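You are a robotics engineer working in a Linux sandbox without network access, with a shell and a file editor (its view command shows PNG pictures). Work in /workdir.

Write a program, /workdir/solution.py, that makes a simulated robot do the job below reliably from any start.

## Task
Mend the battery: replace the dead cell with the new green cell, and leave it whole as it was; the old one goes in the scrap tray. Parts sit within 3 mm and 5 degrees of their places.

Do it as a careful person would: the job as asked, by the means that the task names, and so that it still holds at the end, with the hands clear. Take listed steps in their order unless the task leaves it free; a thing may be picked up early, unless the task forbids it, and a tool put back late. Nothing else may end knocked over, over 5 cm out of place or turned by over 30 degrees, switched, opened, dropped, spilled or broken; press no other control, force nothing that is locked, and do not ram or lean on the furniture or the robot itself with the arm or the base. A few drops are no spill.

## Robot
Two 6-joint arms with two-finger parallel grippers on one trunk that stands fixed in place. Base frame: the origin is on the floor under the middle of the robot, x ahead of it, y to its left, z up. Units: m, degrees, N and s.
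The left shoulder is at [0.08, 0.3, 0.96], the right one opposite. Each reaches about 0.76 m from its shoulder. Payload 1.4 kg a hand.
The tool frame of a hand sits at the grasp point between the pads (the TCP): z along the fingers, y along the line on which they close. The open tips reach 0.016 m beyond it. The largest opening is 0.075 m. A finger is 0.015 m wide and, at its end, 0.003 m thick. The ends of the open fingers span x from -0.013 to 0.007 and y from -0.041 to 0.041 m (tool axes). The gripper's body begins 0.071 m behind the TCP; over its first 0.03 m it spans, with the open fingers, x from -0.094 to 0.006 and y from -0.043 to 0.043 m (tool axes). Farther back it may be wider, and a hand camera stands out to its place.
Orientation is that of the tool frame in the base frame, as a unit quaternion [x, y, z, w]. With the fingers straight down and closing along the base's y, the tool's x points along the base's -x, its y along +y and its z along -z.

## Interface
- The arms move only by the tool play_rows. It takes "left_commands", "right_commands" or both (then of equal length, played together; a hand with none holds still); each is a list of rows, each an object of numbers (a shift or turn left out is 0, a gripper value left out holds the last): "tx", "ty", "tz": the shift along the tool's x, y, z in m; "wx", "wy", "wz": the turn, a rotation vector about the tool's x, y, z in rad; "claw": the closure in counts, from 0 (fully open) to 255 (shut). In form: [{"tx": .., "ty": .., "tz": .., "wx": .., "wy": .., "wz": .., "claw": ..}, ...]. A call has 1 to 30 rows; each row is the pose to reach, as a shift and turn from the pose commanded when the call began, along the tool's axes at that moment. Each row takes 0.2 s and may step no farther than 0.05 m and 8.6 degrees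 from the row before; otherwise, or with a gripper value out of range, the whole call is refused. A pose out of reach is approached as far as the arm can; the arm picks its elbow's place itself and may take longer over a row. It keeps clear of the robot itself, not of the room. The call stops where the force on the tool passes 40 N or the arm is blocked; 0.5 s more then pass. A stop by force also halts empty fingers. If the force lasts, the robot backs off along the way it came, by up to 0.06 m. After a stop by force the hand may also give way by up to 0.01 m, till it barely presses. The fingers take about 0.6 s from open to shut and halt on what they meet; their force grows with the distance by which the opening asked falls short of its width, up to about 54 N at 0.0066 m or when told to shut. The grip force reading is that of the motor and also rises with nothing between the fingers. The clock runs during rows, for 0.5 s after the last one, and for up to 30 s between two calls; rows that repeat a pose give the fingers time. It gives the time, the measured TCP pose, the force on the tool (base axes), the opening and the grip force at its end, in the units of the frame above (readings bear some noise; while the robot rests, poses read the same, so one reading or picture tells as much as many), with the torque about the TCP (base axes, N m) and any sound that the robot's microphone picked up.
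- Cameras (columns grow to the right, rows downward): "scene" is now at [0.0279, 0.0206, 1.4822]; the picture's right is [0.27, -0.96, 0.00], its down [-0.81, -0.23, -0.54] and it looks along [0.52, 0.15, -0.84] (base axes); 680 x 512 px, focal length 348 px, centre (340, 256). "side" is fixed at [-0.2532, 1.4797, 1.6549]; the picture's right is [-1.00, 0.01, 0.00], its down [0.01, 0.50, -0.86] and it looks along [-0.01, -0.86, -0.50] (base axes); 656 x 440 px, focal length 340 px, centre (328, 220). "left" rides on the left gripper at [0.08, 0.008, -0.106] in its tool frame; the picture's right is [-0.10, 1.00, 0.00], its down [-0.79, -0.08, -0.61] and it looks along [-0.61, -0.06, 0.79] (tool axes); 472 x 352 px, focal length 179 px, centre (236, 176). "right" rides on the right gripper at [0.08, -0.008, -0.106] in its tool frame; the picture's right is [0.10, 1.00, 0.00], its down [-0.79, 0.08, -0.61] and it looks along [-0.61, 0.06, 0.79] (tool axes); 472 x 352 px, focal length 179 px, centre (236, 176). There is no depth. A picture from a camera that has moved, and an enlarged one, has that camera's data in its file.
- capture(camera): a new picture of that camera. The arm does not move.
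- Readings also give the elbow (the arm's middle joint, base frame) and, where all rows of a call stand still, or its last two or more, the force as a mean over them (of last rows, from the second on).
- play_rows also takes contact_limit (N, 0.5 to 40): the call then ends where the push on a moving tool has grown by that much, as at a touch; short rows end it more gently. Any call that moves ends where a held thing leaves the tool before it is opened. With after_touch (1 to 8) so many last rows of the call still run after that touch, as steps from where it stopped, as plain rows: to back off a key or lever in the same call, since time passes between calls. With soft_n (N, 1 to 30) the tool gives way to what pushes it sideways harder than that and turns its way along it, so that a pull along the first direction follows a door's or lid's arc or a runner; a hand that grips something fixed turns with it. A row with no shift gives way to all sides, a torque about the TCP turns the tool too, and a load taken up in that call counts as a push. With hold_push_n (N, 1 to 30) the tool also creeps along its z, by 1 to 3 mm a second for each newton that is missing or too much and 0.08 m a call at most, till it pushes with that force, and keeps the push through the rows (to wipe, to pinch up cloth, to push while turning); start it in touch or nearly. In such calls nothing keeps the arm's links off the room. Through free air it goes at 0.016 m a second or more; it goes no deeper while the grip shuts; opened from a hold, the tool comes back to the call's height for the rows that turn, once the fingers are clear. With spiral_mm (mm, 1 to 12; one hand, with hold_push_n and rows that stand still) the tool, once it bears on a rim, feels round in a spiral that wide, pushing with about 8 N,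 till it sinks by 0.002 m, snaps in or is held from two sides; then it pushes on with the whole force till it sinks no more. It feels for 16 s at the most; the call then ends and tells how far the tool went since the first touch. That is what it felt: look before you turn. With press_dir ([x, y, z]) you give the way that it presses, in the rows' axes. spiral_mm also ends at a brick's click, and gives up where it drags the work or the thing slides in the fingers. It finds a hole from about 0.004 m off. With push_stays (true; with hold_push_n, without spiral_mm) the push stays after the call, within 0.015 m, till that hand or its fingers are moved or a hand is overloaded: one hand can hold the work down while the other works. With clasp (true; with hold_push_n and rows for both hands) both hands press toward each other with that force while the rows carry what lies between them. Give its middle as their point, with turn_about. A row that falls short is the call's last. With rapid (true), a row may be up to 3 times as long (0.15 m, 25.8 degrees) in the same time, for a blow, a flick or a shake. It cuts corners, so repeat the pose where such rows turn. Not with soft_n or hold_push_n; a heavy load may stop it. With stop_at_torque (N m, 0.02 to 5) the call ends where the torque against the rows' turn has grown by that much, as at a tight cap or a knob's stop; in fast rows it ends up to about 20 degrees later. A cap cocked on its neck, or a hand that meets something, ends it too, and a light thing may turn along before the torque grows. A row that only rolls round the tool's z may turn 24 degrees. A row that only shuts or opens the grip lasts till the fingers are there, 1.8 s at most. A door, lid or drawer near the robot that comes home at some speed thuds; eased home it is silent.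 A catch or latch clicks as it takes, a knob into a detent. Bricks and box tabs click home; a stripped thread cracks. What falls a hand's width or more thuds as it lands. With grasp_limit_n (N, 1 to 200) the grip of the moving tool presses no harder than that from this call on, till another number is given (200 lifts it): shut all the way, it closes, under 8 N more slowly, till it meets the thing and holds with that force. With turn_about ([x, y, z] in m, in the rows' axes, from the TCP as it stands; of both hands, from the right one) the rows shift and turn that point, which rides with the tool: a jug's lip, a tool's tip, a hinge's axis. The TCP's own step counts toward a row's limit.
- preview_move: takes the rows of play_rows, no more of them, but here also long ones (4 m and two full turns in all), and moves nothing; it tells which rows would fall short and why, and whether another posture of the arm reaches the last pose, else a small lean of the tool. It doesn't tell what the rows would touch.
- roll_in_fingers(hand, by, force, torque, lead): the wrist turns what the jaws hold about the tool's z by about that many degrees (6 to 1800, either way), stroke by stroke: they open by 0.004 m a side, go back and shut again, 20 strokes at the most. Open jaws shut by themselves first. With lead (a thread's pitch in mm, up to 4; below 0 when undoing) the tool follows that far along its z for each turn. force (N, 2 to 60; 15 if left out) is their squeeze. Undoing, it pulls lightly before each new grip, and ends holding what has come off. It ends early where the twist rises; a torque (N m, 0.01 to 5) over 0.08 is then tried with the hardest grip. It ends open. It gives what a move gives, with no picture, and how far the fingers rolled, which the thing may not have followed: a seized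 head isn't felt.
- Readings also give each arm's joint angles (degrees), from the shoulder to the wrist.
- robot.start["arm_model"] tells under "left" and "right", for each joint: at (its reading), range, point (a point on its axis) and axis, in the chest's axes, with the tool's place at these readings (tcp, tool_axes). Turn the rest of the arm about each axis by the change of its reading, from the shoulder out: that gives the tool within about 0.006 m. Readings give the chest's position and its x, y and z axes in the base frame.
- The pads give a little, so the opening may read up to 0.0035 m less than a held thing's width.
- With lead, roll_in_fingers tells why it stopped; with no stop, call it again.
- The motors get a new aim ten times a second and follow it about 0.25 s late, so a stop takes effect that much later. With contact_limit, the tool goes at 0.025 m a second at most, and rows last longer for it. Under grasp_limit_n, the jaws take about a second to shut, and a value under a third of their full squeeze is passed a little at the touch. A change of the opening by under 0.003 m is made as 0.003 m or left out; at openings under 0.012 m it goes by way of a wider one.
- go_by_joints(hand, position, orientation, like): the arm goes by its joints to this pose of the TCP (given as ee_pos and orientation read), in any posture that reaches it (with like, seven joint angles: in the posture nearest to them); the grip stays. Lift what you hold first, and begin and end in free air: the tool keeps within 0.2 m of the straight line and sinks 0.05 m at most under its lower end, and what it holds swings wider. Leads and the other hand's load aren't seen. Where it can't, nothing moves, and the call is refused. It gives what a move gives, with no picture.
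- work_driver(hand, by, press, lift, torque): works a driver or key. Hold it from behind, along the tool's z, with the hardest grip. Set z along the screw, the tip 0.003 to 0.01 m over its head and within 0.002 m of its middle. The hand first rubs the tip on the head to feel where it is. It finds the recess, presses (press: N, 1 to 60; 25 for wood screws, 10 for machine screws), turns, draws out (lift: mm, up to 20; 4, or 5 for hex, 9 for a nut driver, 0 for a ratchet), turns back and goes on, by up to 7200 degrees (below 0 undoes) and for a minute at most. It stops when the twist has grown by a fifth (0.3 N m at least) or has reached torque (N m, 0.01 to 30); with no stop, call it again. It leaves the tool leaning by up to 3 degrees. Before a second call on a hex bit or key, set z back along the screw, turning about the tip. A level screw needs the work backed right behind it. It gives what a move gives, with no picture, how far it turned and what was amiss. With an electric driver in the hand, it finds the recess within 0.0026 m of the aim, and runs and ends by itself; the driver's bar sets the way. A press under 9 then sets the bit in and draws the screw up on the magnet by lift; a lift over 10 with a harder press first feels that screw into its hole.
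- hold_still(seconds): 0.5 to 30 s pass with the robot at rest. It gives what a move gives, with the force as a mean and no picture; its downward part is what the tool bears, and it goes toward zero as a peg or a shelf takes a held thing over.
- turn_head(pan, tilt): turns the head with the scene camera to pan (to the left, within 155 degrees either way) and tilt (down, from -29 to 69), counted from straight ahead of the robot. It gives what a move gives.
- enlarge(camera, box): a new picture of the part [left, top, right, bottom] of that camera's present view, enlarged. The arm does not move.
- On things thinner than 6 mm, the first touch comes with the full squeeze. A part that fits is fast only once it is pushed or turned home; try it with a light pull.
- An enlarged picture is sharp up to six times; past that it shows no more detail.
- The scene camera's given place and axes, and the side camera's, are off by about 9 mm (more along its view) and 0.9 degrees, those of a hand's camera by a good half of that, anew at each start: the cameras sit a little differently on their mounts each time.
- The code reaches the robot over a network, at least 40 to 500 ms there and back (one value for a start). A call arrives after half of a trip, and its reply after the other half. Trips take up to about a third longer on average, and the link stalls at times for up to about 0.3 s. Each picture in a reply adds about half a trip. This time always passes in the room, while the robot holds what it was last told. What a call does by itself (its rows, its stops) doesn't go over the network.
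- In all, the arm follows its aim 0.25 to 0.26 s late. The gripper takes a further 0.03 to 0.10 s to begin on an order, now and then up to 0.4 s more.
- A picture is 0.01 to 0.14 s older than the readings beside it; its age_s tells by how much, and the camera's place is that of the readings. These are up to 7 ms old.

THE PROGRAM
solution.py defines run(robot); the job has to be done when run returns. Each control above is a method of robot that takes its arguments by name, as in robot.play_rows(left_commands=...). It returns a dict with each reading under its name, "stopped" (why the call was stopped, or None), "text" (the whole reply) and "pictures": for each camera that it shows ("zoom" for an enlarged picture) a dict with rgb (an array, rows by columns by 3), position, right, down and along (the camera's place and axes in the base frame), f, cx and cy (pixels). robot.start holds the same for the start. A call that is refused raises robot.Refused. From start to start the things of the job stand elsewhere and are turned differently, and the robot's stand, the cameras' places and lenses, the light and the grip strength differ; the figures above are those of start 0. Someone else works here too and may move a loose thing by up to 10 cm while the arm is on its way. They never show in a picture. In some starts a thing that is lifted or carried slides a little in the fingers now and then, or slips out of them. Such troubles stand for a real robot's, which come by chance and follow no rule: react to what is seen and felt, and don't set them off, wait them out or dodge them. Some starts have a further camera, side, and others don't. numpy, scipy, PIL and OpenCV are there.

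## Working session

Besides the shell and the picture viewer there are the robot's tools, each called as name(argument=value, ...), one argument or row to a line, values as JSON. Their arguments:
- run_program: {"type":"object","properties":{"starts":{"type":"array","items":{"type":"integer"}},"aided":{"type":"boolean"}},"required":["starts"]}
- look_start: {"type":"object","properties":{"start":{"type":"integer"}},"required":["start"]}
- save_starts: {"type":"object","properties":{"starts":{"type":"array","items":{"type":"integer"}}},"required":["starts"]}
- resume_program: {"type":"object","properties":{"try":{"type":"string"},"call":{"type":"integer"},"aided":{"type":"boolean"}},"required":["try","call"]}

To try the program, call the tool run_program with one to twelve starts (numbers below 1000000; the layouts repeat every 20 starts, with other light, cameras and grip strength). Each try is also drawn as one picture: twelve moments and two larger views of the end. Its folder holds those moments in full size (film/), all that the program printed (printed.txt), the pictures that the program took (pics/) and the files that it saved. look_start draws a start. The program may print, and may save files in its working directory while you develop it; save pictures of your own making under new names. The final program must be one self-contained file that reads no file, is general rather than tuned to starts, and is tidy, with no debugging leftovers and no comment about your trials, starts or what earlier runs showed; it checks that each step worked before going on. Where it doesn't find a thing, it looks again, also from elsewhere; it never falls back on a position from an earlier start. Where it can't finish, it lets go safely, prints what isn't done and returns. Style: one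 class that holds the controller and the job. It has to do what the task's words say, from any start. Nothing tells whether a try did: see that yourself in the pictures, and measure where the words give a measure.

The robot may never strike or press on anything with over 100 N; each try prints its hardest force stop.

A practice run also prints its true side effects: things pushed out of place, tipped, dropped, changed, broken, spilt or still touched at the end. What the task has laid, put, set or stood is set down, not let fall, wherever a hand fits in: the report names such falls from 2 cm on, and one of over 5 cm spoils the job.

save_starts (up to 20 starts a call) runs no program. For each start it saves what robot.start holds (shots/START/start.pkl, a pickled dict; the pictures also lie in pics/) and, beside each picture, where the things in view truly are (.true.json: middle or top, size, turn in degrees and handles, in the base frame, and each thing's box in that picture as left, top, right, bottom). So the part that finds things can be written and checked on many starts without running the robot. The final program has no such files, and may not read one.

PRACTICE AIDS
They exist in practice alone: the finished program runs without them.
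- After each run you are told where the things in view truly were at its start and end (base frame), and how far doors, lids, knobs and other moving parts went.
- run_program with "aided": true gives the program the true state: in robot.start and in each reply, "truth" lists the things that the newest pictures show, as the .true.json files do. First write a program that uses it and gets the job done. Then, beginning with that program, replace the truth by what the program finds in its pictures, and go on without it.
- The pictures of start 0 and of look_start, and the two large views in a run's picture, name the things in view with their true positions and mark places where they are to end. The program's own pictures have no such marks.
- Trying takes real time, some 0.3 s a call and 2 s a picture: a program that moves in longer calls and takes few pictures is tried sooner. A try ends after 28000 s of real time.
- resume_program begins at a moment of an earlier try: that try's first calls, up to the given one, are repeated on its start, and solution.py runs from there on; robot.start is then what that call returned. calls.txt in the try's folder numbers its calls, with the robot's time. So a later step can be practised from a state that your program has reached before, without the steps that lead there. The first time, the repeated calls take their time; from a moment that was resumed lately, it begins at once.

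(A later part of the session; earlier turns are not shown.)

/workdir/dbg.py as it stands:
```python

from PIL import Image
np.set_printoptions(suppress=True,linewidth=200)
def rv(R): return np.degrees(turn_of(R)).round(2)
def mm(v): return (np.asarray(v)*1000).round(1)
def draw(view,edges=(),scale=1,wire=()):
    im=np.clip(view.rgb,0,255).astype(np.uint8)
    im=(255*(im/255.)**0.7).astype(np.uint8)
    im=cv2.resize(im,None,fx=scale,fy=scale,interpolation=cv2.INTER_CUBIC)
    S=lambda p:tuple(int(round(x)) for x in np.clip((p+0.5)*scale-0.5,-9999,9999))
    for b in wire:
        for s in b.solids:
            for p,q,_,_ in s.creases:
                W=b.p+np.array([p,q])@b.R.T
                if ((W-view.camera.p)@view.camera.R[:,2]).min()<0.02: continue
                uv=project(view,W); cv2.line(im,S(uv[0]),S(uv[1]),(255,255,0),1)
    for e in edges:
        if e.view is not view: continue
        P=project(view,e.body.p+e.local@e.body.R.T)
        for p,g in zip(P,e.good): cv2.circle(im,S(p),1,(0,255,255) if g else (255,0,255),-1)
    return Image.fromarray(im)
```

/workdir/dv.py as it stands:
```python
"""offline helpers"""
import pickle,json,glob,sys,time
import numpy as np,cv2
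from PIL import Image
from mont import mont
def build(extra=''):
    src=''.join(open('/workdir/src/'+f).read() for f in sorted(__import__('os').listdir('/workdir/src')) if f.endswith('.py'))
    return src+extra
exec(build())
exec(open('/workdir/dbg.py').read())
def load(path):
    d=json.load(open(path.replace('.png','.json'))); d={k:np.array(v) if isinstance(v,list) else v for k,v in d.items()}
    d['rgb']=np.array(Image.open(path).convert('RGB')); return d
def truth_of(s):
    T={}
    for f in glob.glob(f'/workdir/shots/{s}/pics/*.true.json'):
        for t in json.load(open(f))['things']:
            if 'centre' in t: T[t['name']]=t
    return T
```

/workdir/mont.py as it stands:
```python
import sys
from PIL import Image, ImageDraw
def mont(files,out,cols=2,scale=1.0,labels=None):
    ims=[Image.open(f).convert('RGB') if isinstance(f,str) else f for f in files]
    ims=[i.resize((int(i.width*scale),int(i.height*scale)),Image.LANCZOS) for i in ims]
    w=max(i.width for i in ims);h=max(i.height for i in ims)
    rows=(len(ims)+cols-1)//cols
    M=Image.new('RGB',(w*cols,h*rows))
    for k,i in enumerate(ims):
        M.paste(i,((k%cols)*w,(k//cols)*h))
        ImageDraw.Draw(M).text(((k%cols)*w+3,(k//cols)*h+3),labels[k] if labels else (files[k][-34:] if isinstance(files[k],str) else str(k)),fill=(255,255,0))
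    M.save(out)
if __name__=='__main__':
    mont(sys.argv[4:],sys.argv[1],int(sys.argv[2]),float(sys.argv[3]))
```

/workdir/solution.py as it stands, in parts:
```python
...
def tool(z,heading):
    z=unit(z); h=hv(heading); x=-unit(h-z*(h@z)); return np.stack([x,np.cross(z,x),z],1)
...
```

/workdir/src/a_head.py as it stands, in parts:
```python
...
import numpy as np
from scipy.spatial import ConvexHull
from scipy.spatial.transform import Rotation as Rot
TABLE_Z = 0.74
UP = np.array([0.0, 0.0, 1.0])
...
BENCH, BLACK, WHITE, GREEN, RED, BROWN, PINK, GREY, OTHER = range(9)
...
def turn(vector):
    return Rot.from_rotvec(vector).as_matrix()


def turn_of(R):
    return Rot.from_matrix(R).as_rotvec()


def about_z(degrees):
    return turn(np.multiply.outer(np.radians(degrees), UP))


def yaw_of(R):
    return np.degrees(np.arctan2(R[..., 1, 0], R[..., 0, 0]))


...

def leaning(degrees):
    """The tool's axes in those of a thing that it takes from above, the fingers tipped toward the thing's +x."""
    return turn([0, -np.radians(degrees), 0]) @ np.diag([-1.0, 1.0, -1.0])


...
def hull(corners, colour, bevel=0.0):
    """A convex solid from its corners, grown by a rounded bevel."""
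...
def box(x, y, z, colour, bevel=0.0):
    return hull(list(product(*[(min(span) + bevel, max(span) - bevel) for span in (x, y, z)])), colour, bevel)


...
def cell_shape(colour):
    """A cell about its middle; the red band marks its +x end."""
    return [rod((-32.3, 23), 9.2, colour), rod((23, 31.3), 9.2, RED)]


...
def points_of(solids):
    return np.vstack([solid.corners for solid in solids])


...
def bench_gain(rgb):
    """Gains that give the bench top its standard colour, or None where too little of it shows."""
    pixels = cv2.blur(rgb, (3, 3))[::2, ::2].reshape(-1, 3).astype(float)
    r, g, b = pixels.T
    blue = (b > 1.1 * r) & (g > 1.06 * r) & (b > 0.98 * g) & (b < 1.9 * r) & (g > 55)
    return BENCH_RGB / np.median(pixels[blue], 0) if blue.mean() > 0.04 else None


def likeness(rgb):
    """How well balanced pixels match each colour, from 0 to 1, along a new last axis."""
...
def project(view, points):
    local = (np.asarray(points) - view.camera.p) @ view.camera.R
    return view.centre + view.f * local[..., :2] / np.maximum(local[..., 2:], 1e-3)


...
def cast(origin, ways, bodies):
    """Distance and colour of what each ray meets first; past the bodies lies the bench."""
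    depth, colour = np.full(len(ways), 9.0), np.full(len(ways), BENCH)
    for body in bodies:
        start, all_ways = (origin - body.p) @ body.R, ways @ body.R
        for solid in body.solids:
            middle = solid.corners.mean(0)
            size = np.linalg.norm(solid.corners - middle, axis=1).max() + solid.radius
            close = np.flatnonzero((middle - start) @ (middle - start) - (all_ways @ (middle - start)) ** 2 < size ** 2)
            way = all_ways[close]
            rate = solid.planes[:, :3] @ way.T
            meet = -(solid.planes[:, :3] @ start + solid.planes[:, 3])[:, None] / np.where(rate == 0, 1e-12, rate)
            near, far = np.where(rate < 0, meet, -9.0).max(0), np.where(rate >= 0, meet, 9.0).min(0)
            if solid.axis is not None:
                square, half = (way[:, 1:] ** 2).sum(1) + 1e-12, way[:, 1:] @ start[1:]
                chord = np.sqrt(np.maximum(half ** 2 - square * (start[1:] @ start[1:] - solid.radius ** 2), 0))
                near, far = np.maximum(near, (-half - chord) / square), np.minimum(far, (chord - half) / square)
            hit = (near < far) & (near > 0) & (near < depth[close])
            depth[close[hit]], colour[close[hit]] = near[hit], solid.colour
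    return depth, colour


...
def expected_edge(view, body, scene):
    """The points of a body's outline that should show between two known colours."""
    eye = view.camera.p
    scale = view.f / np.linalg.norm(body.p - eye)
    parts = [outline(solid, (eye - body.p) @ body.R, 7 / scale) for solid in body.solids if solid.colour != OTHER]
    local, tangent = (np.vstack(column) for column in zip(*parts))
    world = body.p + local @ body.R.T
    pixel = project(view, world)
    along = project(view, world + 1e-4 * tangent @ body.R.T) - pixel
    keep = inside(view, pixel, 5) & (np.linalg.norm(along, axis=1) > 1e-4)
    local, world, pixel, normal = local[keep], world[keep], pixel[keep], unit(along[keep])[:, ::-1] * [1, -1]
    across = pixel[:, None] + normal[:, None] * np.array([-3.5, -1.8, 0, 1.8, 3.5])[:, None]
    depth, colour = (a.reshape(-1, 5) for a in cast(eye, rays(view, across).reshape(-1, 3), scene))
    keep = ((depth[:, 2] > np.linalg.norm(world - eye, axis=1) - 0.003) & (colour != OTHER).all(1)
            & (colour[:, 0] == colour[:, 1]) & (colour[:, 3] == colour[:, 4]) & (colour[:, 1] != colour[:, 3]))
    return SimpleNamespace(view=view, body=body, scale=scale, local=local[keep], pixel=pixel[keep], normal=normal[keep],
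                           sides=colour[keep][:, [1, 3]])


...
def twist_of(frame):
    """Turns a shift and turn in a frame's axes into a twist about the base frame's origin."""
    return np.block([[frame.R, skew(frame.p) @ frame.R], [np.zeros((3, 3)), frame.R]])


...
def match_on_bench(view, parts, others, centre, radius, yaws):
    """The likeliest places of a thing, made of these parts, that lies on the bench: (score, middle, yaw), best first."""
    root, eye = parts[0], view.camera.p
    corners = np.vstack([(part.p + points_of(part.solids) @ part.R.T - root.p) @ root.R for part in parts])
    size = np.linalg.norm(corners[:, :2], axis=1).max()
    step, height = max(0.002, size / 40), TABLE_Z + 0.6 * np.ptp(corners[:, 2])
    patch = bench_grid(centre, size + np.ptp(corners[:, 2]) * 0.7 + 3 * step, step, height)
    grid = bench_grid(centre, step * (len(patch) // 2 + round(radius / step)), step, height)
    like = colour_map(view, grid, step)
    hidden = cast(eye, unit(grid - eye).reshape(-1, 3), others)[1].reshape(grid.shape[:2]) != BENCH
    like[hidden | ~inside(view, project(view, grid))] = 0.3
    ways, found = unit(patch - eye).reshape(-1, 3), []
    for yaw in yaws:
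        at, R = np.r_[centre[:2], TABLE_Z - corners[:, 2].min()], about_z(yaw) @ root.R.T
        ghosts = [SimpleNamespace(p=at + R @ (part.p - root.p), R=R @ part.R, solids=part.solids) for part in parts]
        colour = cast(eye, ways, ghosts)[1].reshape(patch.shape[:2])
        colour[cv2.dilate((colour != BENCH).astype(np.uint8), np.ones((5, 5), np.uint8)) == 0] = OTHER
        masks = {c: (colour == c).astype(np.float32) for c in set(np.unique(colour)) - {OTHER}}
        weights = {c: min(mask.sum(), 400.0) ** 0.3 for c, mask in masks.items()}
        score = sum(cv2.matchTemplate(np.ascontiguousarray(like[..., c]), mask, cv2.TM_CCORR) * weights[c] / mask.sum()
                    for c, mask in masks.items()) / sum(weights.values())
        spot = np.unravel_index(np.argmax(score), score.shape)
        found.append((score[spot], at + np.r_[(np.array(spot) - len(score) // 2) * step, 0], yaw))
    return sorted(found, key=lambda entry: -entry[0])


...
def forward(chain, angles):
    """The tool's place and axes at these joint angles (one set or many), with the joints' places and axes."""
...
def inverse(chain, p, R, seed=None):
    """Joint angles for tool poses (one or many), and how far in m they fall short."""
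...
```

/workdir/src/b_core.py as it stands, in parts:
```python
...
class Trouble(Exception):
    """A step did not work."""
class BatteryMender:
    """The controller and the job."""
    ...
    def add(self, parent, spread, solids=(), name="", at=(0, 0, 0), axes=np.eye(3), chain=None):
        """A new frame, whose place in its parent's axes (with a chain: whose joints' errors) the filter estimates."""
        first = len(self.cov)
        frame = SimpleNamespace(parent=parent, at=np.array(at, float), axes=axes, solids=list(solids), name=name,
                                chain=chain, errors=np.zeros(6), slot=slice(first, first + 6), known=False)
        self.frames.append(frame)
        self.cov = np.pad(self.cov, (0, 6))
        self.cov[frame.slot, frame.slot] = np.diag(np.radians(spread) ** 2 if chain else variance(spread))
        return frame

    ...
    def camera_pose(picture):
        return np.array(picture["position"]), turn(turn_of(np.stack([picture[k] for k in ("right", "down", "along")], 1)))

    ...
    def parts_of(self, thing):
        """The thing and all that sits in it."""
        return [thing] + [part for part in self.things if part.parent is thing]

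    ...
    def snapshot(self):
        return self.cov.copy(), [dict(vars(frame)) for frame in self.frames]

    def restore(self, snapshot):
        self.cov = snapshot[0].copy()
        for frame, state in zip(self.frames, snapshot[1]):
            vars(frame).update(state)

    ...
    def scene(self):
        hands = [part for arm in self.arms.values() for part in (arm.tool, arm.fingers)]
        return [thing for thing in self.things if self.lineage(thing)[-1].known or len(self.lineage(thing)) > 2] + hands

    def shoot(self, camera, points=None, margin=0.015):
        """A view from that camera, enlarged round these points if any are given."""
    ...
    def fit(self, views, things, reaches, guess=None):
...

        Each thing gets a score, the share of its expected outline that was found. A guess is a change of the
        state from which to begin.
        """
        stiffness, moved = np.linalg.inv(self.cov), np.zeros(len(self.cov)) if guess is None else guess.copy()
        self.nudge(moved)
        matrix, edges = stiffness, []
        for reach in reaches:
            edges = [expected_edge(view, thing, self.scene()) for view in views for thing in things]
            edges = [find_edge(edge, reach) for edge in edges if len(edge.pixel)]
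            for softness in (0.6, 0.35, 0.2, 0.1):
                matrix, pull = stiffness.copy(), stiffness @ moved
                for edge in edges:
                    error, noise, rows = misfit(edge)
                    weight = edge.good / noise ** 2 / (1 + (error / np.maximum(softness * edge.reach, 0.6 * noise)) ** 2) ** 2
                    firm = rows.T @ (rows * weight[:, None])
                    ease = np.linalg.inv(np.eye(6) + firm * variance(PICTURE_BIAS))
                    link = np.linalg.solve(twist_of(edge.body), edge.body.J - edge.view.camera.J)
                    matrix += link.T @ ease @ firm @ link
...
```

View /workdir/v/a.png

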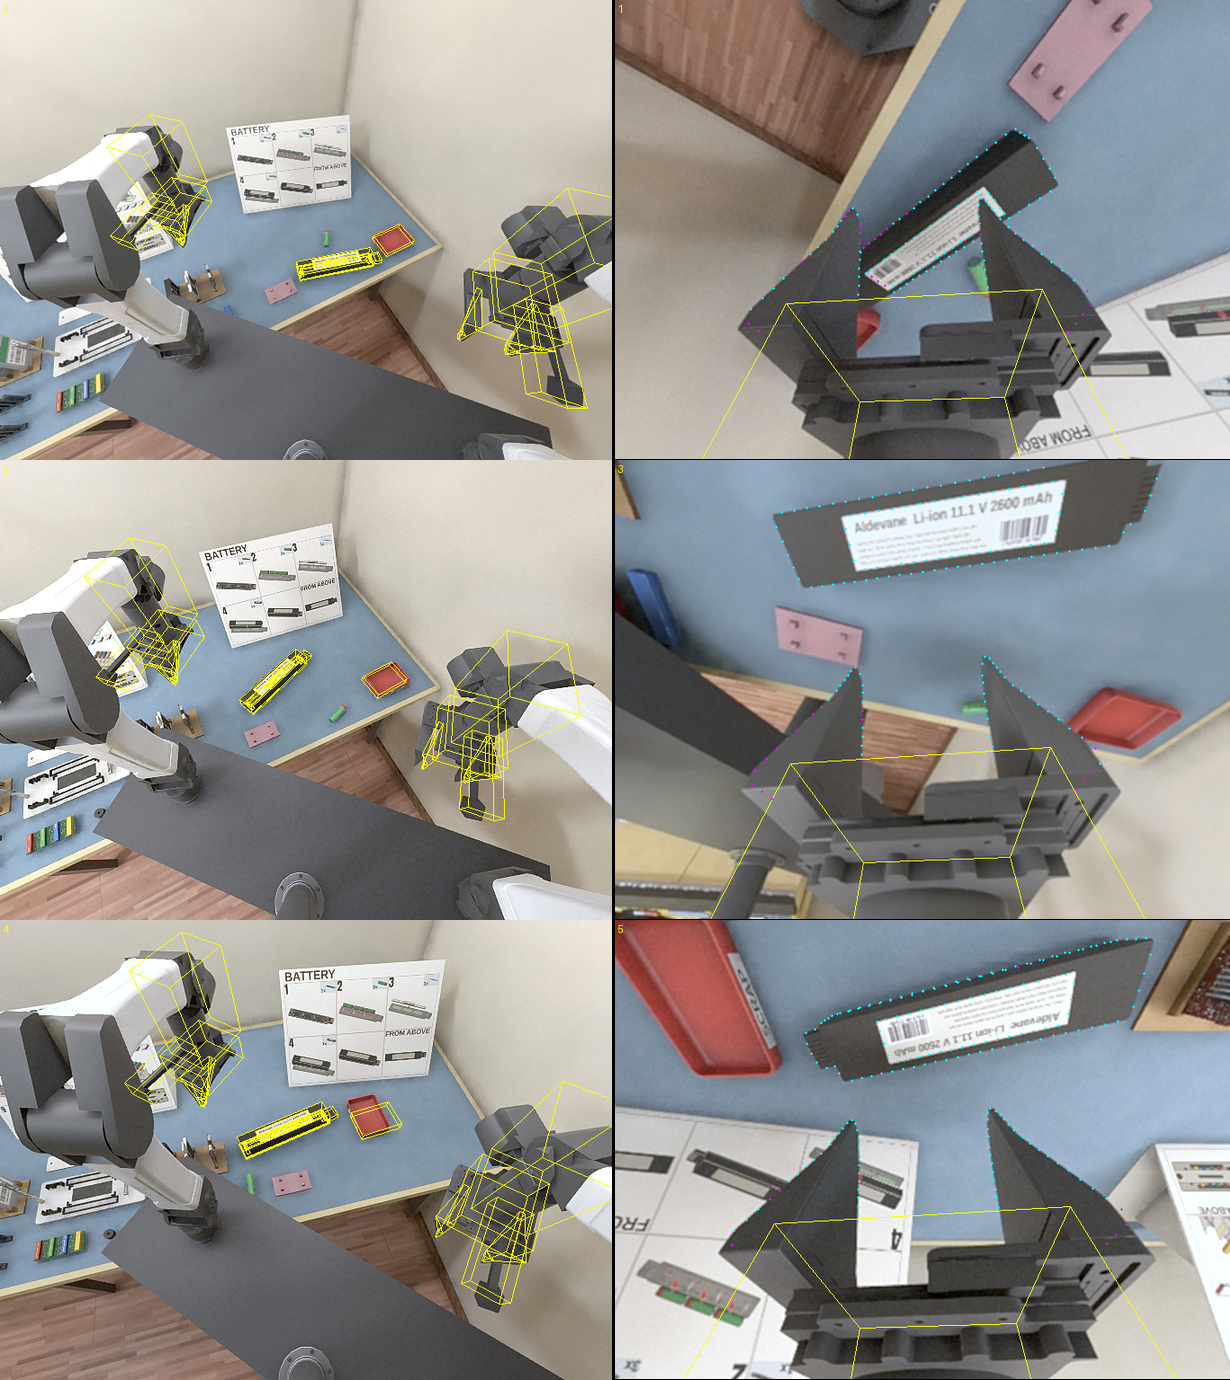

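```bash
cd /workdir && cat > t9.py <<'E'
from dv import *
for s in (3,6,14):
    D=pickle.load(open(f'runs/014_start{s}/data.pkl','rb')); p=D['data'][-1]['pics'][0]
    cam=SimpleNamespace(); cam.p,cam.R=BatteryMender.camera_pose(p); g=bench_gain(p['rgb'])
    v=SimpleNamespace(camera=cam,f=p['f'],centre=np.array([p['cx'],p['cy']]),rgb=p['rgb']*g)
    t=D['truth']['scrap tray']; u=project(v,np.array(t['centre'])).astype(int)
    for du in (-14,-8,0,8):
        c=v.rgb[u[1]-1:u[1]+2,u[0]+du-1:u[0]+du+2].mean((0,1)); print(s,c.round(),np.log((c[[0,2]]+4)/(c[1]+4)).round(2),likeness(c[None])[0].round(2))
E
python t9.py
```

```text
3 [125.  45.  41.] [ 0.97 -0.07] [0.   0.   0.   0.   1.   0.01 0.   0.   0.  ]
3 [160.  58.  52.] [ 0.98 -0.09] [0.   0.   0.   0.   1.   0.01 0.   0.   0.  ]
3 [166.  61.  56.] [ 0.96 -0.07] [0.   0.   0.   0.   1.   0.01 0.   0.   0.  ]
3 [153.  59.  56.] [ 0.92 -0.04] [0.   0.   0.   0.   1.   0.01 0.   0.   0.  ]
6 [148.  53.  47.] [ 0.99 -0.1 ] [0.   0.   0.   0.   1.   0.01 0.   0.   0.  ]
6 [167.  58.  52.] [ 1.01 -0.1 ] [0.   0.   0.   0.   1.   0.01 0.   0.   0.  ]
6 [168.  58.  53.] [ 1.02 -0.08] [0.   0.   0.   0.   1.   0.01 0.   0.   0.  ]
6 [156.  55.  50.] [ 1.   -0.08] [0.   0.   0.   0.   1.   0.01 0.   0.   0.  ]
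14 [134.  74.  72.] [ 0.56 -0.04] [0.   0.   0.   0.01 0.85 0.23 0.12 0.   0.  ]
14 [144.  55.  52.] [ 0.91 -0.07] [0.   0.   0.   0.   1.   0.02 0.   0.   0.  ]
14 [163.  60.  55.] [ 0.96 -0.09] [0.   0.   0.   0.   1.   0.01 0.   0.   0.  ]
14 [167.  62.  56.] [ 0.95 -0.09] [0.   0.   0.   0.   1.   0.01 0.   0.   0.  ]
```

```bash
cd /workdir && python - <<'E'
import re
p='src/a_head.py'; s=open(p).read()
s=s.replace("""    return hull(list(product(*[(min(span) + bevel, max(span) - bevel) for span in (x, y, z)])), colour, bevel)
""","""    solid = hull(list(product(*[(min(span) + bevel, max(span) - bevel) for span in (x, y, z)])), colour, bevel)
    solid.corners = np.array(list(product(x, y, z))) / 1000.0
    return solid
""")
s=s.replace("size = np.linalg.norm(solid.corners - middle, axis=1).max() + solid.radius","size = np.linalg.norm(solid.corners - middle, axis=1).max()")
s=s.replace("""        colour[cv2.dilate((colour != BENCH).astype(np.uint8), np.ones((5, 5), np.uint8)) == 0] = OTHER
""","""        away = distance_transform_edt(colour == BENCH)
        colour[(away > 0) & ((away < 1.5) | (away > 4))] = OTHER
""")
s=s.replace("0.7 + 3 * step, step, height)","0.7 + 4 * step, step, height)")
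s=s.replace("from scipy.spatial import ConvexHull","from scipy.ndimage import distance_transform_edt\nfrom scipy.spatial import ConvexHull")
open(p,'w').write(s)
E
python t8.py | grep -v innov; sed -n 1,200p e6.py | head -60
```

```text
battery [(0.91, array([0.427, 0.057]), 304), (0.89, array([0.427, 0.057]), 120)] 0.4
scrap tray [(0.8, array([ 0.594, -0.106]), 140), (0.77, array([ 0.596, -0.106]), 130)] 0.6
new cell [(0.76, array([0.522, 0.118]), 15), (0.66, array([0.508, 0.114]), 195)] 0.8
[('black battery cover', [0.434, 0.057, 0.766], -59.0), ('scrap tray', [0.593, -0.107, 0.752], -45.0), ('green cell', [0.527, 0.114, 0.749], 15.0)]
[('battery', 81, np.float64(0.86), array([0.4296, 0.0586, 0.74  ]), np.float64(-58.7)), ('cover', 156, np.float64(0.99), array([0.4295, 0.0586, 0.748 ]), np.float64(-58.7)), ('new cell', 58, np.float64(0.81), array([0.5218, 0.1161, 0.7492]), np.float64(15.5)), ('scrap tray', 53, np.float64(0.7), array([ 0.5912, -0.105 ,  0.74  ]), np.float64(135.5))] 0.9
battery [(0.93, array([0.438, 0.27 ]), 336), (0.92, array([0.438, 0.27 ]), 160)] 0.3
scrap tray [(0.79, array([ 0.568, -0.062]), 140), (0.77, array([ 0.568, -0.062]), 130)] 0.4
new cell [(0.78, array([0.398, 0.054]), 330), (0.77, array([0.398, 0.054]), 345)] 0.6
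[('black battery cover', [0.435, 0.256, 0.766], -21.0), ('scrap tray', [0.557, -0.072, 0.752], -45.0), ('green cell', [0.395, 0.041, 0.749], -23.0)]
[('battery', 84, np.float64(0.83), array([0.4368, 0.2696, 0.74  ]), np.float64(-21.4)), ('cover', 151, np.float64(0.99), array([0.4367, 0.2695, 0.748 ]), np.float64(-21.4)), ('new cell', 62, np.float64(0.6), array([0.395 , 0.0544, 0.7492]), np.float64(-23.0)), ('scrap tray', 0, np.float64(0.0), array([ 0.568, -0.062,  0.74 ]), np.float64(140.0))] 0.6
battery [(0.95, array([0.376, 0.32 ]), 328), (0.86, array([0.388, 0.313]), 144)] 0.3
scrap tray [(0.82, array([0.544, 0.148]), 50), (0.77, array([0.544, 0.148]), 40)] 0.4
new cell [(0.64, array([0.214, 0.316]), 45), (0.63, array([0.204, 0.306]), 225)] 0.6
[('black battery cover', [0.378, 0.321, 0.766], -32.0), ('scrap tray', [0.538, 0.153, 0.752], -133.0), ('green cell', [0.202, 0.307, 0.749], -138.0)]
[('battery', 95, np.float64(0.88), array([0.3767, 0.3183, 0.74  ]), np.float64(-32.6)), ('cover', 185, np.float64(0.99), array([0.3766, 0.3182, 0.748 ]), np.float64(-32.6)), ('new cell', 45, np.float64(0.11), array([0.2133, 0.3167, 0.7492]), np.float64(43.7)), ('scrap tray', 7, np.float64(0.43), array([0.5415, 0.1499, 0.74  ]), np.float64(50.4))] 0.8
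def run(robot):
    b=Base(robot)
    sc=b.cap('scene')
    sh=b.truth['battery shell']; yaw=sh['yaw']; ax=hv(yaw); lat=hv(yaw+90)
    C=np.array(sh['centre'])-0.015*ax
    b.shift([0,0,0.02],step=0.005); b.show('up'); b.zoom_at('scene',sc,C,160)
    b.shift([0,0,0.03]); 
    b.shift(0.135*lat-0.07*ax); b.cap('left')
    b.move(b.pose()[0]*[1,1,0]+[0,0,0.757],step=0.01); b.show('set')
    b.grip(150); b.shift([0,0,0.08]); b.cap('left')
    print(brief(b.truth['white clamp strip']))
    D=np.array(b.truth['dead cell']['centre'])
    R=down(yaw,10)
    b.move([D[0]-0.03*ax[0],D[1]-0.03*ax[1],0.83],R,claw=140)
    b.move([D[0],D[1],0.80],R); b.show('above'); b.cap('left')
    b.move([D[0],D[1],0.768],R,step=0.005); b.show('down'); b.cap('left')
    b.grip(255,grasp_limit_n=30); b.show('grip')
    b.cap('left')
    for i in range(10):
        b.shift([0,0,0.0015],step=0.001); b.show('lift')
        if 'heard' in b.r: break
    b.shift([0,0,0.03],step=0.005);b.show('up')
    b.cap('left')
    b.zoom_at('scene',sc,C,160)
    b.zoom_at('scene',sc,C,60)
    print(brief(b.truth['battery shell']),brief(b.truth['dead cell']))
```

```bash
cd /workdir && python - <<'E'
p='src/a_head.py'; s=open(p).read()
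s=s.replace('''def leaning(degrees):
    """The tool's axes in those of a thing that it takes from above, the fingers tipped toward the thing's +x."""
    return turn([0, -np.radians(degrees), 0]) @ np.diag([-1.0, 1.0, -1.0])
''','''def poise(heading=0.0, lean=0.0, side=0.0):
    """Tool axes from above, its camera behind it as seen along the heading, the fingers tipped ahead and to the left."""
    angles = np.stack(np.broadcast_arrays(heading, side, -np.asarray(lean)), -1)
    return Rot.from_euler("ZXY", angles, degrees=True).as_matrix() @ np.diag([-1.0, 1.0, -1.0])
''')
open(p,'w').write(s)
E
cat > src/c_move.py <<'E'

    def look(self, things, cameras=("scene",), reach=0.004):
        """Fits the things in new pictures. Those that are not where they should be are left out, and returned."""
        points = np.vstack([thing.p + points_of(thing.solids) @ thing.R.T for thing in things])
        views = [self.shoot(camera, points if camera == "scene" else None) for camera in cameras]
        fingers = [self.arms[camera].fingers for camera in cameras if camera in self.arms]
        before = self.snapshot()
        self.fit(views, things + fingers, [reach, reach / 2, 0.002])
        missing = [thing for thing in things if thing.score < 0.4 and thing.count > 10]
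        if missing:
            self.restore(before)
            self.fit(views, [thing for thing in things if thing not in missing] + fingers, [reach, reach / 2, 0.002])
        return missing

    def align_eye(self, arm, thing):
        """The first look of a hand's camera, when the arm may still be degrees off: the thing is searched for."""
        view, yaw = self.shoot(arm.hand), yaw_of(thing.R)
        parts = self.parts_of(thing)
        _, middle, seen = match_on_bench(view, parts, [arm.tool, arm.fingers], thing.p, 0.045, yaw + np.arange(-9, 10, 3))[0]
        link = np.linalg.solve(twist_of(thing), thing.J - view.camera.J)[[0, 1, 5]]
        off = np.r_[((middle - thing.p) @ thing.R)[:2], np.radians(seen - yaw)]
        self.fit([view], parts + [arm.fingers], [0.012, 0.006, 0.003], self.cov @ link.T @ np.linalg.solve(link @ self.cov @ link.T, off))

    # ------------------------------------------------------------ moving

    def angles_for(self, arm, p, R, seed=None):
        """The joint readings at which the tool truly has this pose (or poses), and how far they fall short."""
        axes = R @ arm.tool.axes.T
        angles, short = inverse(arm.chain, p - axes @ arm.tool.at - arm.base.p, axes, seed)
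        return angles - arm.joints.errors, short

    def play(self, arm, rows, **options):
        return self.note(self.robot.play_rows(**{arm.hand + "_commands": rows}, **options))

    def move(self, arm, p, R=None, step=0.025, claw=None, **options):
        """Takes the tool to a pose along a straight line."""
        R = arm.tool.R if R is None else R
        angles, short = self.angles_for(arm, np.asarray(p, float), R)
        if short > 0.004:
            raise Trouble(f"the {arm.hand} hand cannot reach {np.round(p, 3)}")
        goal = forward(arm.chain, angles)[0]
        swing = np.degrees(np.abs(angles - arm.joints.angles))
        count = int(np.clip(np.ceil(max(np.linalg.norm(goal - arm.p) / step, (swing[0] + swing[3:].sum()) / 7.5)), 1, 30))
        shares = np.arange(1, count + 1)[:, None] / count
        axes = forward(arm.chain, arm.joints.angles + shares * (angles - arm.joints.angles))[1]
        rows = [dict(zip(("tx", "ty", "tz", "wx", "wy", "wz"), row.tolist()))
                for row in np.c_[shares * (goal - arm.p) @ arm.R, turn_of(arm.R.T @ axes)]]
        if claw is not None:
            rows[0]["claw"] = claw
        return self.play(arm, rows, **options)

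    def settle(self, arm, p, R, within=0.0012, lever=0.06, **options):
        """Moves till the readings say that the tool is there, in spite of the joints' friction."""
        for _ in range(5):
            self.move(arm, p, R, **options)
            if np.linalg.norm(np.r_[arm.tool.p - p, lever * turn_of(R.T @ arm.tool.R)]) < within:
                break

    def rise(self, arm, by, **options):
        return self.move(arm, arm.tool.p + by * UP, **options)

    def grip(self, arm, opening):
        return self.play(arm, [{"claw": claw_for(opening)}] * 2)
E
cat >> src/a_head.py <<'E'


def claw_for(opening):
    return int(round(255 * np.clip(1 - opening / 0.075, 0, 1)))
E
cat > dbg2.py <<'E'

import pickle
class Dbg(BatteryMender):
    verbose=True
    def __init__(s,robot):
        s.log=[]; s.nfit=0; s.pics=[]; s.truth={}
        super().__init__(robot)
    def note(s,r):
        for t in r.get('truth') or []:
            if 'centre' in t: s.truth[t['name']]=t
        if r.get('stopped') or r.get('heard'): print('   !!',r.get('t'),r.get('stopped'),r.get('heard'))
        return super().note(r)
    def play(s,arm,rows,**o):
        b={k:v for k,v in s.reading.items() if k.startswith(arm.hand)}
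        r=super().play(arm,rows,**o)
        s.log.append((arm.hand,b,rows,o,{k:v for k,v in r.items() if k.startswith(arm.hand) or k in('stopped','heard','t')}))
        return r
    def fit(s,views,things,reaches,guess=None):
        e=super().fit(views,things,reaches,guess); s.nfit+=1
        for i,v in enumerate(views): draw(v,e).save(f'fit{s.nfit:03d}_{i}.jpg',quality=88)
        print(f'  fit{s.nfit} t={s.reading["t"]}',' '.join(f'{t.name}:{t.count}/{t.score:.2f}' for t in things))
        return e
    def show(s,tag,arm):
        r=s.reading;h=arm.hand
        print(tag,'t',r['t'],'p',mm(arm.tool.p),'F',r[h+'_force'],'M',r[h+'_moment'],'w',r[h+'_width'])
    def rel(s,part,seat):
        return mm((part.p-s.shell.p)@s.shell.R-seat),rv(s.shell.R.T@part.R)
E
cat > mk.sh <<'E'
#!/bin/bash
cat src/*.py dbg.py dbg2.py $1 > solution.py
E
cat > x1.py <<'E'

class X(Dbg):
    def grasp_pose(s,thing,spot,lean,pinch):
        R=thing.R@poise(0,lean); return thing.p+thing.R@np.array(spot)-R[:,2]*pinch,R
    def take(s,arm,thing,spot,lean,pinch,opening,things):
        p,R=s.grasp_pose(thing,spot,lean,pinch)
        s.move(arm,p+0.06*UP,R,claw=claw_for(opening)); s.look(things,('left','scene'))
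        p,R=s.grasp_pose(thing,spot,lean,pinch); s.settle(arm,p+0.02*UP,R,0.002); s.look(things,('left',))
        p,R=s.grasp_pose(thing,spot,lean,pinch); s.settle(arm,p,R,0.0015,step=0.008); print('at grasp',mm((arm.tool.p-p)@thing.R),rv(R.T@arm.tool.R))
        s.grip(arm,0); s.show('gripped',arm)
        G=poise(0,lean); s.put(thing,arm.tool,np.array([0,0,pinch])-np.array(spot)@G,G.T,HELD)
    def press_pose(s):
        R=s.shell.R@poise(90,20,27); return s.shell.p+s.shell.R@[0.139,0,0.016]-R[:,2]*0.016+0.002*UP,R
    def hold(s):
        r=s.arms['right']; p,R=s.press_pose(); s.settle(r,p+0.006*UP,R,0.002)
        s.play(r,[{}]*6,hold_push_n=22,push_stays=True,press_dir=(-UP@r.R).tolist()); s.show('hold',r); print(' tip',mm((r.tool.p+r.tool.R[:,2]*0.016-s.shell.p)@s.shell.R))
    def unhold(s):
        s.rise(s.arms['right'],0.03,step=0.01)
    def carry(s,arm,thing,p,R,**o):
        T=R@thing.axes.T; return s.move(arm,p-T@thing.at,T,**o)
    def setdown(s,arm,thing,p,yaw,opening):
        z=TABLE_Z-points_of(thing.solids)[:,2].min()
        s.carry(arm,thing,np.r_[p[:2],thing.p[2]],about_z(yaw)); s.carry(arm,thing,np.r_[p[:2],z+0.01],about_z(yaw)); s.carry(arm,thing,np.r_[p[:2],z-0.002],about_z(yaw),step=0.004)
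        s.show('set',arm); at,y=thing.p,yaw_of(thing.R); s.grip(arm,opening); s.lay(thing,at,y); thing.known=True; s.rise(arm,0.06); s.look([thing],('left','scene'),0.008); print(' laid',mm(thing.p-at),yaw_of(thing.R)-y)
    def go(s):
        L,Rr=s.arms['left'],s.arms['right']
        s.move(L,[0.22,0.44,0.97],poise(20)); s.move(Rr,[0.24,-0.18,0.96],poise(10))
        v=s.shoot('scene',np.array([[0.2,0.45,0.74],[0.7,0.4,0.74],[0.65,-0.2,0.74],[0.3,0,0.74]]))
        for thing,yaws in ((s.shell,range(0,360,8)),(s.tray,range(0,180,10)),(s.new_cell,range(0,360,15))):
            c=match_on_bench(v,s.parts_of(thing),s.scene(),np.array([0.45,0.15]),0.33,yaws); s.lay(thing,c[0][1],c[0][2]); thing.known=True
        s.fit([v],[s.shell,s.cover,s.new_cell,s.tray],[0.012,0.006,0.003]); s.look([s.shell,s.cover])
        yaw=yaw_of(s.shell.R); ax,lat=s.shell.R[:,0],s.shell.R[:,1]; print(s.shell.p,yaw)
        s.move(L,s.shell.p-0.02*ax+0.12*UP,poise(yaw,10)); s.align_eye(L,s.shell); s.look([s.shell,s.cover],('left',))
        p,R=s.press_pose(); s.move(Rr,p+0.07*UP,R,claw=claw_for(0.04)); s.align_eye(Rr,s.shell); s.look([s.shell,s.cover],('right',)); s.grip(Rr,0)
        print('dq',np.degrees(L.joints.errors).round(1),np.degrees(Rr.joints.errors).round(1))
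        s.take(L,s.cover,[0.088,0,0.021],30,0.004,0.075,[s.shell,s.cover])
        s.hold(); s.rise(L,0.018,step=0.002); s.show('pulled',L); s.unhold(); s.rise(L,0.035,step=0.01)
        s.put(s.shell,None,s.shell.at,s.shell.axes,(3,3,0.2,0.1,0.1,2))
        s.look([s.cover,s.shell,s.strip]+s.cells,('left','scene'),0.008); print('cover in hand',mm(s.cover.at),rv(s.cover.axes@poise(0,30)))
        s.setdown(L,s.cover,s.shell.p+0.09*lat-0.12*ax,yaw,0.075)
        s.take(L,s.strip,[0.012,0,0.008],15,0.011,0.032,[s.shell,s.strip]+s.cells)
        s.hold(); s.rise(L,0.014,step=0.002); s.show('pulled',L); s.unhold(); s.rise(L,0.03,step=0.01)
        s.put(s.shell,None,s.shell.at,s.shell.axes,(3,3,0.2,0.1,0.1,2))
        s.cells[1].solids=cell_shape(BROWN)
        s.look([s.strip,s.shell]+s.cells,('left','scene'),0.008); print('strip in hand',mm(s.strip.at),rv(s.strip.axes@poise(0,15)))
        s.setdown(L,s.strip,s.shell.p+0.15*lat-0.1*ax,yaw,0.032)
        D=s.cells[1]
        s.move(Rr,[0.3,-0.18,0.92],poise(10))
        s.take(L,D,[0,0,0],20,0.0115,0.032,[s.shell]+s.cells)
        s.rise(L,0.016,step=0.003); s.show('cell up',L); s.look([s.shell]+s.cells,('left','scene'),0.006); print('cell in hand',mm(D.at),rv(D.axes@poise(0,20)))
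        # back in
        for part,seat,h in ((D,CELL_SEATS[1],0.016),):
            for i in range(4):
                s.carry(L,part,s.shell.p+s.shell.R@seat+h*UP,s.shell.R); print(' predicted',*s.rel(part,seat+h*UP))
                s.look([s.shell]+s.cells,('left','scene')); print(' seen',*s.rel(part,seat+h*UP))
            for z in (0.012,0.008,0.004,0,-0.004):
                s.carry(L,part,s.shell.p+s.shell.R@seat+z*UP,s.shell.R,step=0.002); s.show('down',L); print(' predicted',*s.rel(part,seat))
            s.look([s.shell]+s.cells,('left','scene')); print(' seen',*s.rel(part,seat))
            s.play(L,[{}]*8,hold_push_n=15,press_dir=(-UP@L.R).tolist()); s.show('pushed',L); print(s.reading['text'][:400])
            s.grip(L,0.032); s.put(part,s.shell,seat,np.eye(3),LOOSE); s.rise(L,0.05); s.look([s.shell]+s.cells,('left','scene')); print(' final',*s.rel(part,seat))
        for part,seat,h,spot,lean,pinch,op in ((s.strip,STRIP_SEAT,0.008,[0,0,0.008],10,0.011,0.032),(s.cover,COVER_SEAT,0.009,[0,0,0.021],10,0.004,0.075)):
            s.take(L,part,spot,lean,pinch,op,[part]); s.rise(L,0.05)
            T=[part,s.shell]+s.cells
            s.carry(L,part,s.shell.p+s.shell.R@seat+0.04*UP,s.shell.R); s.look(T,('left','scene'),0.008); print('in hand',mm(part.at),rv(part.axes@poise(0,lean)))
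            for i in range(4):
                s.carry(L,part,s.shell.p+s.shell.R@seat+h*UP,s.shell.R,step=0.008); print(' predicted',*s.rel(part,seat+h*UP))
                s.look(T,('left','scene')); print(' seen',*s.rel(part,seat+h*UP))
            for z in (0.004,0,-0.004):
                s.carry(L,part,s.shell.p+s.shell.R@seat+z*UP,s.shell.R,step=0.002); s.show('down',L); print(' predicted',*s.rel(part,seat))
            s.look(T,('left','scene')); print(' seen',*s.rel(part,seat))
            s.play(L,[{}]*8,hold_push_n=20,press_dir=(-UP@L.R).tolist()); s.show('pushed',L)
            s.grip(L,op); s.put(part,s.shell,seat,np.eye(3),LOOSE); s.rise(L,0.05); s.look(T,('left','scene')); print(' final',*s.rel(part,seat))
def run(robot):
    x=X(robot)
    try: x.go()
    finally: pickle.dump(x.log,open('log.pkl','wb'))
E
./mk.sh x1.py && python -c "import solution"
```

```text
(no output)
```

run_program(
  starts=[3],
)

```text
start 3: the program crashed; ended at 34 s after 27 calls; force stops 0; side effects: pack cover is still touched; picture: runs/015_start3/film.png
truly, at the start (base frame, m): battery shell middle [0.441, 0.044, 0.755], turned -59.0 degrees; green cell middle [0.527, 0.114, 0.749], turned 15.0 degrees; black battery cover middle [0.434, 0.057, 0.766], turned -59.0 degrees; scrap tray top [0.593, -0.107, 0.744], turned -45.0 degrees; cradle middle [0.299, 0.193, 0.747], turned -45.0 degrees; red controller card middle [0.259, 0.396, 0.786], turned -45.0 degrees; blue bumper middle [0.177, 0.298, 0.747], turned -45.0 degrees; white dust filter middle [0.218, 0.437, 0.79], turned -45.0 degrees; fan rack middle [0.218, 0.437, 0.75], turned -45.0 degrees; yellow bumper middle [0.112, 0.363, 0.747], turned -45.0 degrees; case fan middle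 [0.18, 0.475, 0.781], turned -45.0 degrees; leaflet middle [0.728, 0.304, 0.873], turned -60.0 degrees; green bumper middle [0.079, 0.396, 0.747], turned -45.0 degrees; scrap tray middle [0.593, -0.107, 0.752], turned -45.0 degrees
truly, at the end (base frame, m): battery shell middle [0.439, 0.052, 0.755], turned -58.0 degrees; green cell middle [0.39, 0.122, 0.757], turned -58.0 degrees; green cell middle [0.527, 0.114, 0.749], turned 15.0 degrees; green cell middle [0.464, 0.002, 0.757], turned -58.0 degrees; white clamp strip middle [0.427, 0.062, 0.773], turned -58.0 degrees; black battery cover middle [0.434, 0.059, 0.816], turned -59.0 degrees; dead cell middle [0.427, 0.062, 0.757], turned -58.0 degrees; scrap tray top [0.593, -0.107, 0.744], turned -45.0 degrees; scrap tray middle [0.593, -0.107, 0.752], turned -45.0 degrees; cradle middle [0.299, 0.193, 0.747], turned -45.0 degrees; leaflet middle [0.728, 0.304, 0.873], turned -60.0 degrees; blue bumper middle [0.177, 0.298, 0.747], turned -45.0 degrees
  fit1 t=5.5 battery:45/1.00 cover:88/1.00 new cell:37/0.68 scrap tray:44/0.66
  fit2 t=5.5 battery:99/0.80 cover:194/0.99
[0.42921322 0.05899068 0.74000949] -58.62371879364486
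  fit3 t=10.9 battery:0/0.00 cover:94/0.98 clamp strip:0/0.00 cell:0/0.00 cell:0/0.00 cell:0/0.00 fingers:56/0.84
  fit4 t=10.9 battery:0/0.00 cover:94/0.98 fingers:56/0.82
  fit5 t=14.7 battery:30/0.93 cover:60/0.82 clamp strip:0/0.00 cell:0/0.00 cell:0/0.00 cell:0/0.00 fingers:49/0.94
  fit6 t=14.7 battery:30/0.93 cover:60/0.82 fingers:47/0.94
dq [-0.3  0.   0.1  1.9  0.8  3.6] [-0.   0.   0.   3.2  1.2  0.3]
  fit7 t=18.6 battery:94/0.61 cover:256/0.94 fingers:107/0.58
  fit8 t=21.1 battery:0/0.00 cover:126/0.75 fingers:55/0.78
at grasp [1.  0.5 0.7] [-0.19 -0.19 -0.04]
gripped t 24.4 p [471.7 -15.8 772.1] F [-1.0, 1.1, 1.5] M [-0.1, 0.02, -0.03] w 0.0493
hold t 28.3 p [495.6 -69.  770.2] F [-1.7, -9.7, 21.1] M [-0.07, 0.13, 0.05] w 0.0
 tip [136.9  -0.4  17.1]
   !! 31.0 None pop
pulled t 31.0 p [471.5 -13.7 786.1] F [-0.2, 0.9, -2.4] M [-0.07, -0.08, 0.03] w 0.0493
  fit9 t=33.9 cover:277/0.75 battery:92/0.46 clamp strip:25/0.12 cell:42/0.71 cell:41/0.15 cell:39/0.51 fingers:55/0.75
Traceback (most recent call last):
  File "solution.py", line 756, in run
    try: x.go()
         ~~~~^^
  File "solution.py", line 720, in go
    s.look([s.cover,s.shell,s.strip]+s.cells,('left','scene'),0.008); print('cover in hand',mm(s.cover.at),rv(s.cover.axes@poise(0,30)))
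    ~~~~~~^^^^^^^^^^^^^^^^^^^^^^^^^^^^^^^^^^^^^^^^^^^^^^^^^^^^^^^^^^
  File "solution.py", line 582, in look
    self.fit(views, [thing for thing in things if thing not in missing] + fingers, [reach, reach / 2, 0.002])
                                                  ^^^^^^^^^^^^^^^^^^^^
ValueError: The truth value of an array with more than one element is ambiguous. Use a.any() or a.all()
```

```bash
cd /workdir && python - <<'E'
p='src/b_core.py'; s=open(p).read()
s=s.replace("""        frame = SimpleNamespace(parent=parent, at=np.array(at, float), axes=axes, solids=list(solids), name=name,
                                chain=chain, errors=np.zeros(6), slot=slice(first, first + 6), known=False)""","""        frame = SimpleNamespace(slot=slice(first, first + 6), parent=parent, at=np.array(at, float), axes=axes,
                                solids=list(solids), name=name, chain=chain, errors=np.zeros(6), known=False)""")
open(p,'w').write(s)
E
R=runs/015_start3; python mont.py v/a.png 3 1 $R/fit007_0.jpg $R/fit007_1.jpg $R/fit008_0.jpg $R/fit009_0.jpg $R/fit009_1.jpg $R/fit006_0.jpg
```

```text
(no output)
```

View /workdir/v/a.png

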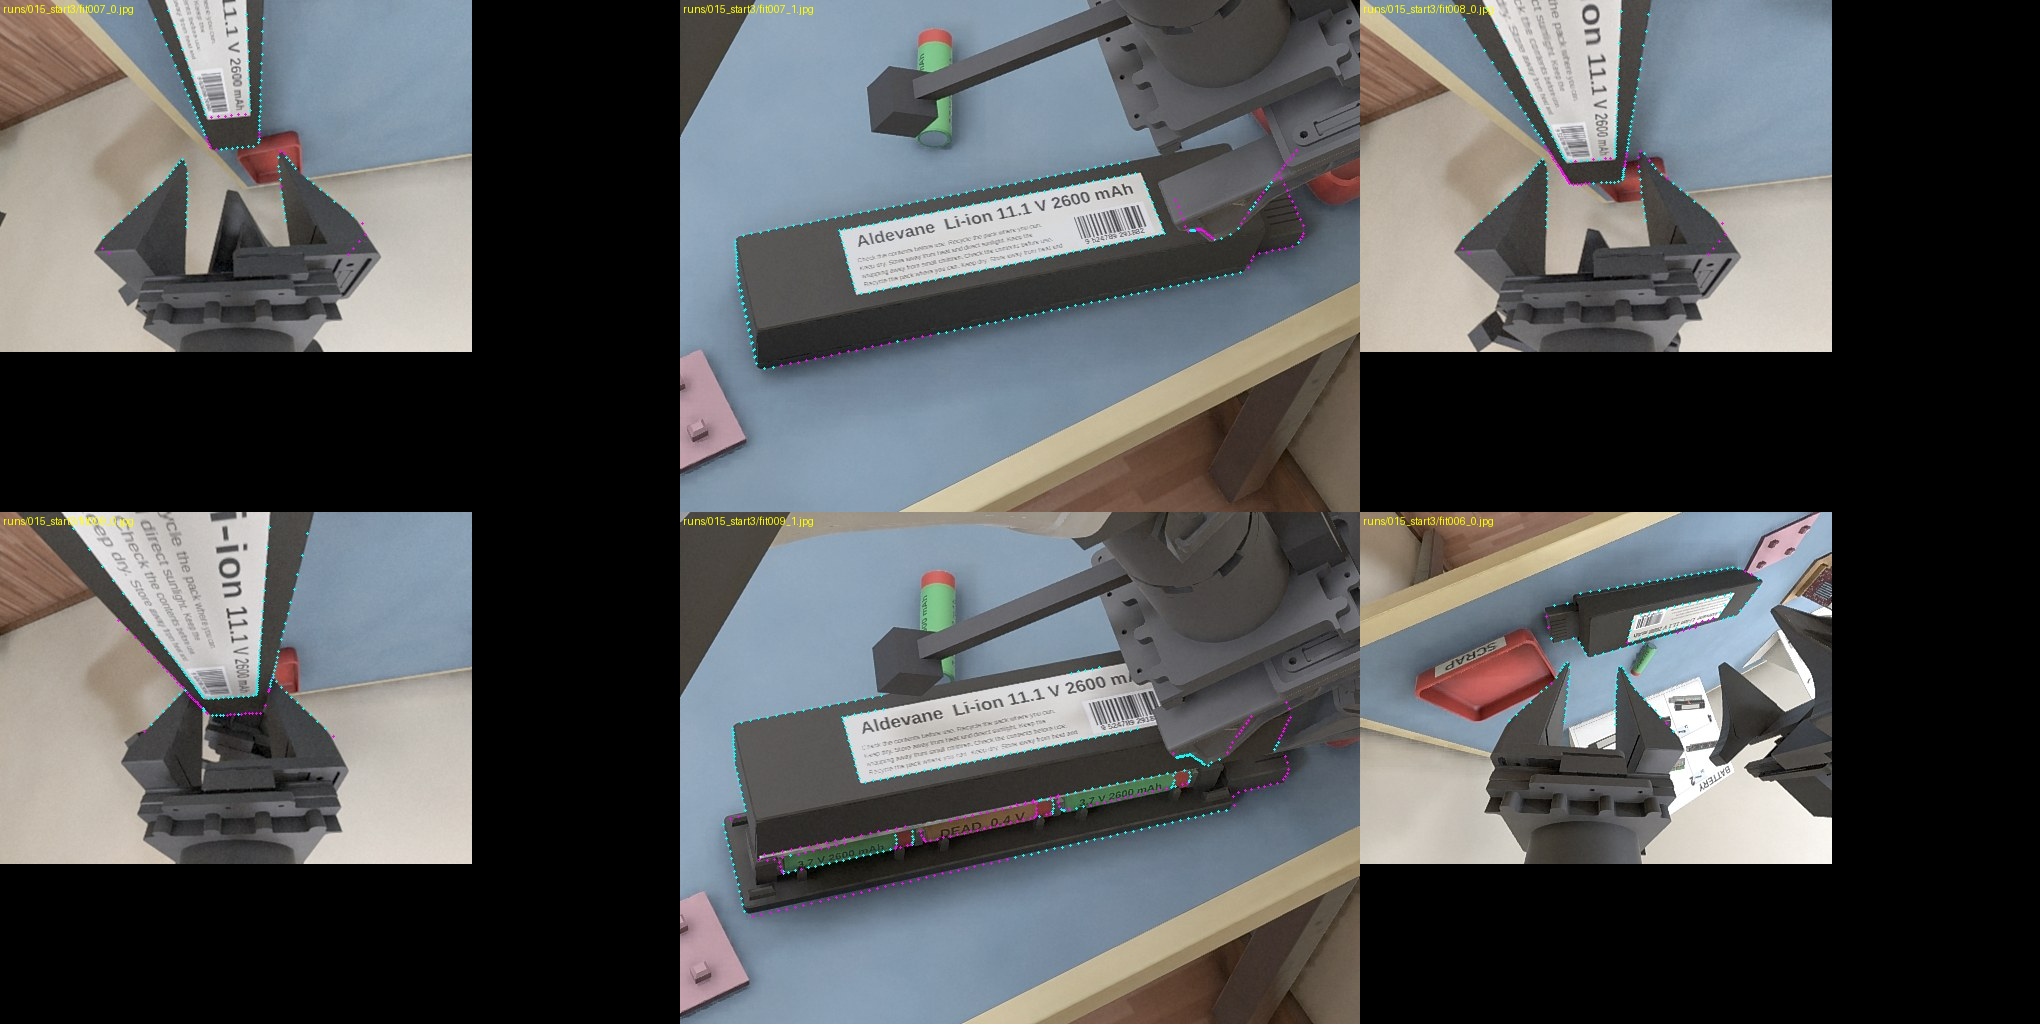

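```bash
cd /workdir && python - <<'E'
p='src/b_core.py'; s=open(p).read()
s=s.replace("""            edges = [expected_edge(view, thing, self.scene()) for view in views for thing in things]
""","""            edges = [expected_edge(view, thing, self.scene()) for view in views for thing in things
                     if thing in self.things or thing.parent is view.camera.parent]
""")
open(p,'w').write(s)
p='src/a_head.py'; s=open(p).read()
s=s.replace("""            & (colour[:, 0] == colour[:, 1]) & (colour[:, 3] == colour[:, 4]) & (colour[:, 1] != colour[:, 3]))
""","""            & (colour[:, 0] == colour[:, 1]) & (colour[:, 3] == colour[:, 4]) & (colour[:, 1] != colour[:, 3])
            & ((colour == GREY).any(1) == (body.solids[0].colour == GREY)) & ~np.isin(colour, (GREY, BLACK)).all(1))
""")
open(p,'w').write(s)
p='dbg2.py'; s=open(p).read()
s=s.replace("""        print(f'  fit""","""        s.pics.append(dict(views=[dict(rgb=cv2.imencode('.png',np.clip(v.rgb,0,255).astype(np.uint8))[1],f=v.f,centre=v.centre,size=v.size,cam=s.frames.index(v.camera)) for v in views],
            frames=[(f.p,f.R,f.name,s.frames.index(f.parent) if f.parent else None,f in s.scene(),f in things,f.solids[0].colour if f.solids else None) for f in s.frames],w={h:a.width for h,a in s.arms.items()}))
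        print(f'  fit""")
open(p,'w').write(s)
p='x1.py'; s=open(p).read()
s=s.replace("pickle.dump(x.log,open('log.pkl','wb'))","pickle.dump(x.log,open('log.pkl','wb')); pickle.dump(x.pics,open('fits.pkl','wb'))")
open(p,'w').write(s)
E
./mk.sh x1.py
```

```text
(no output)
```

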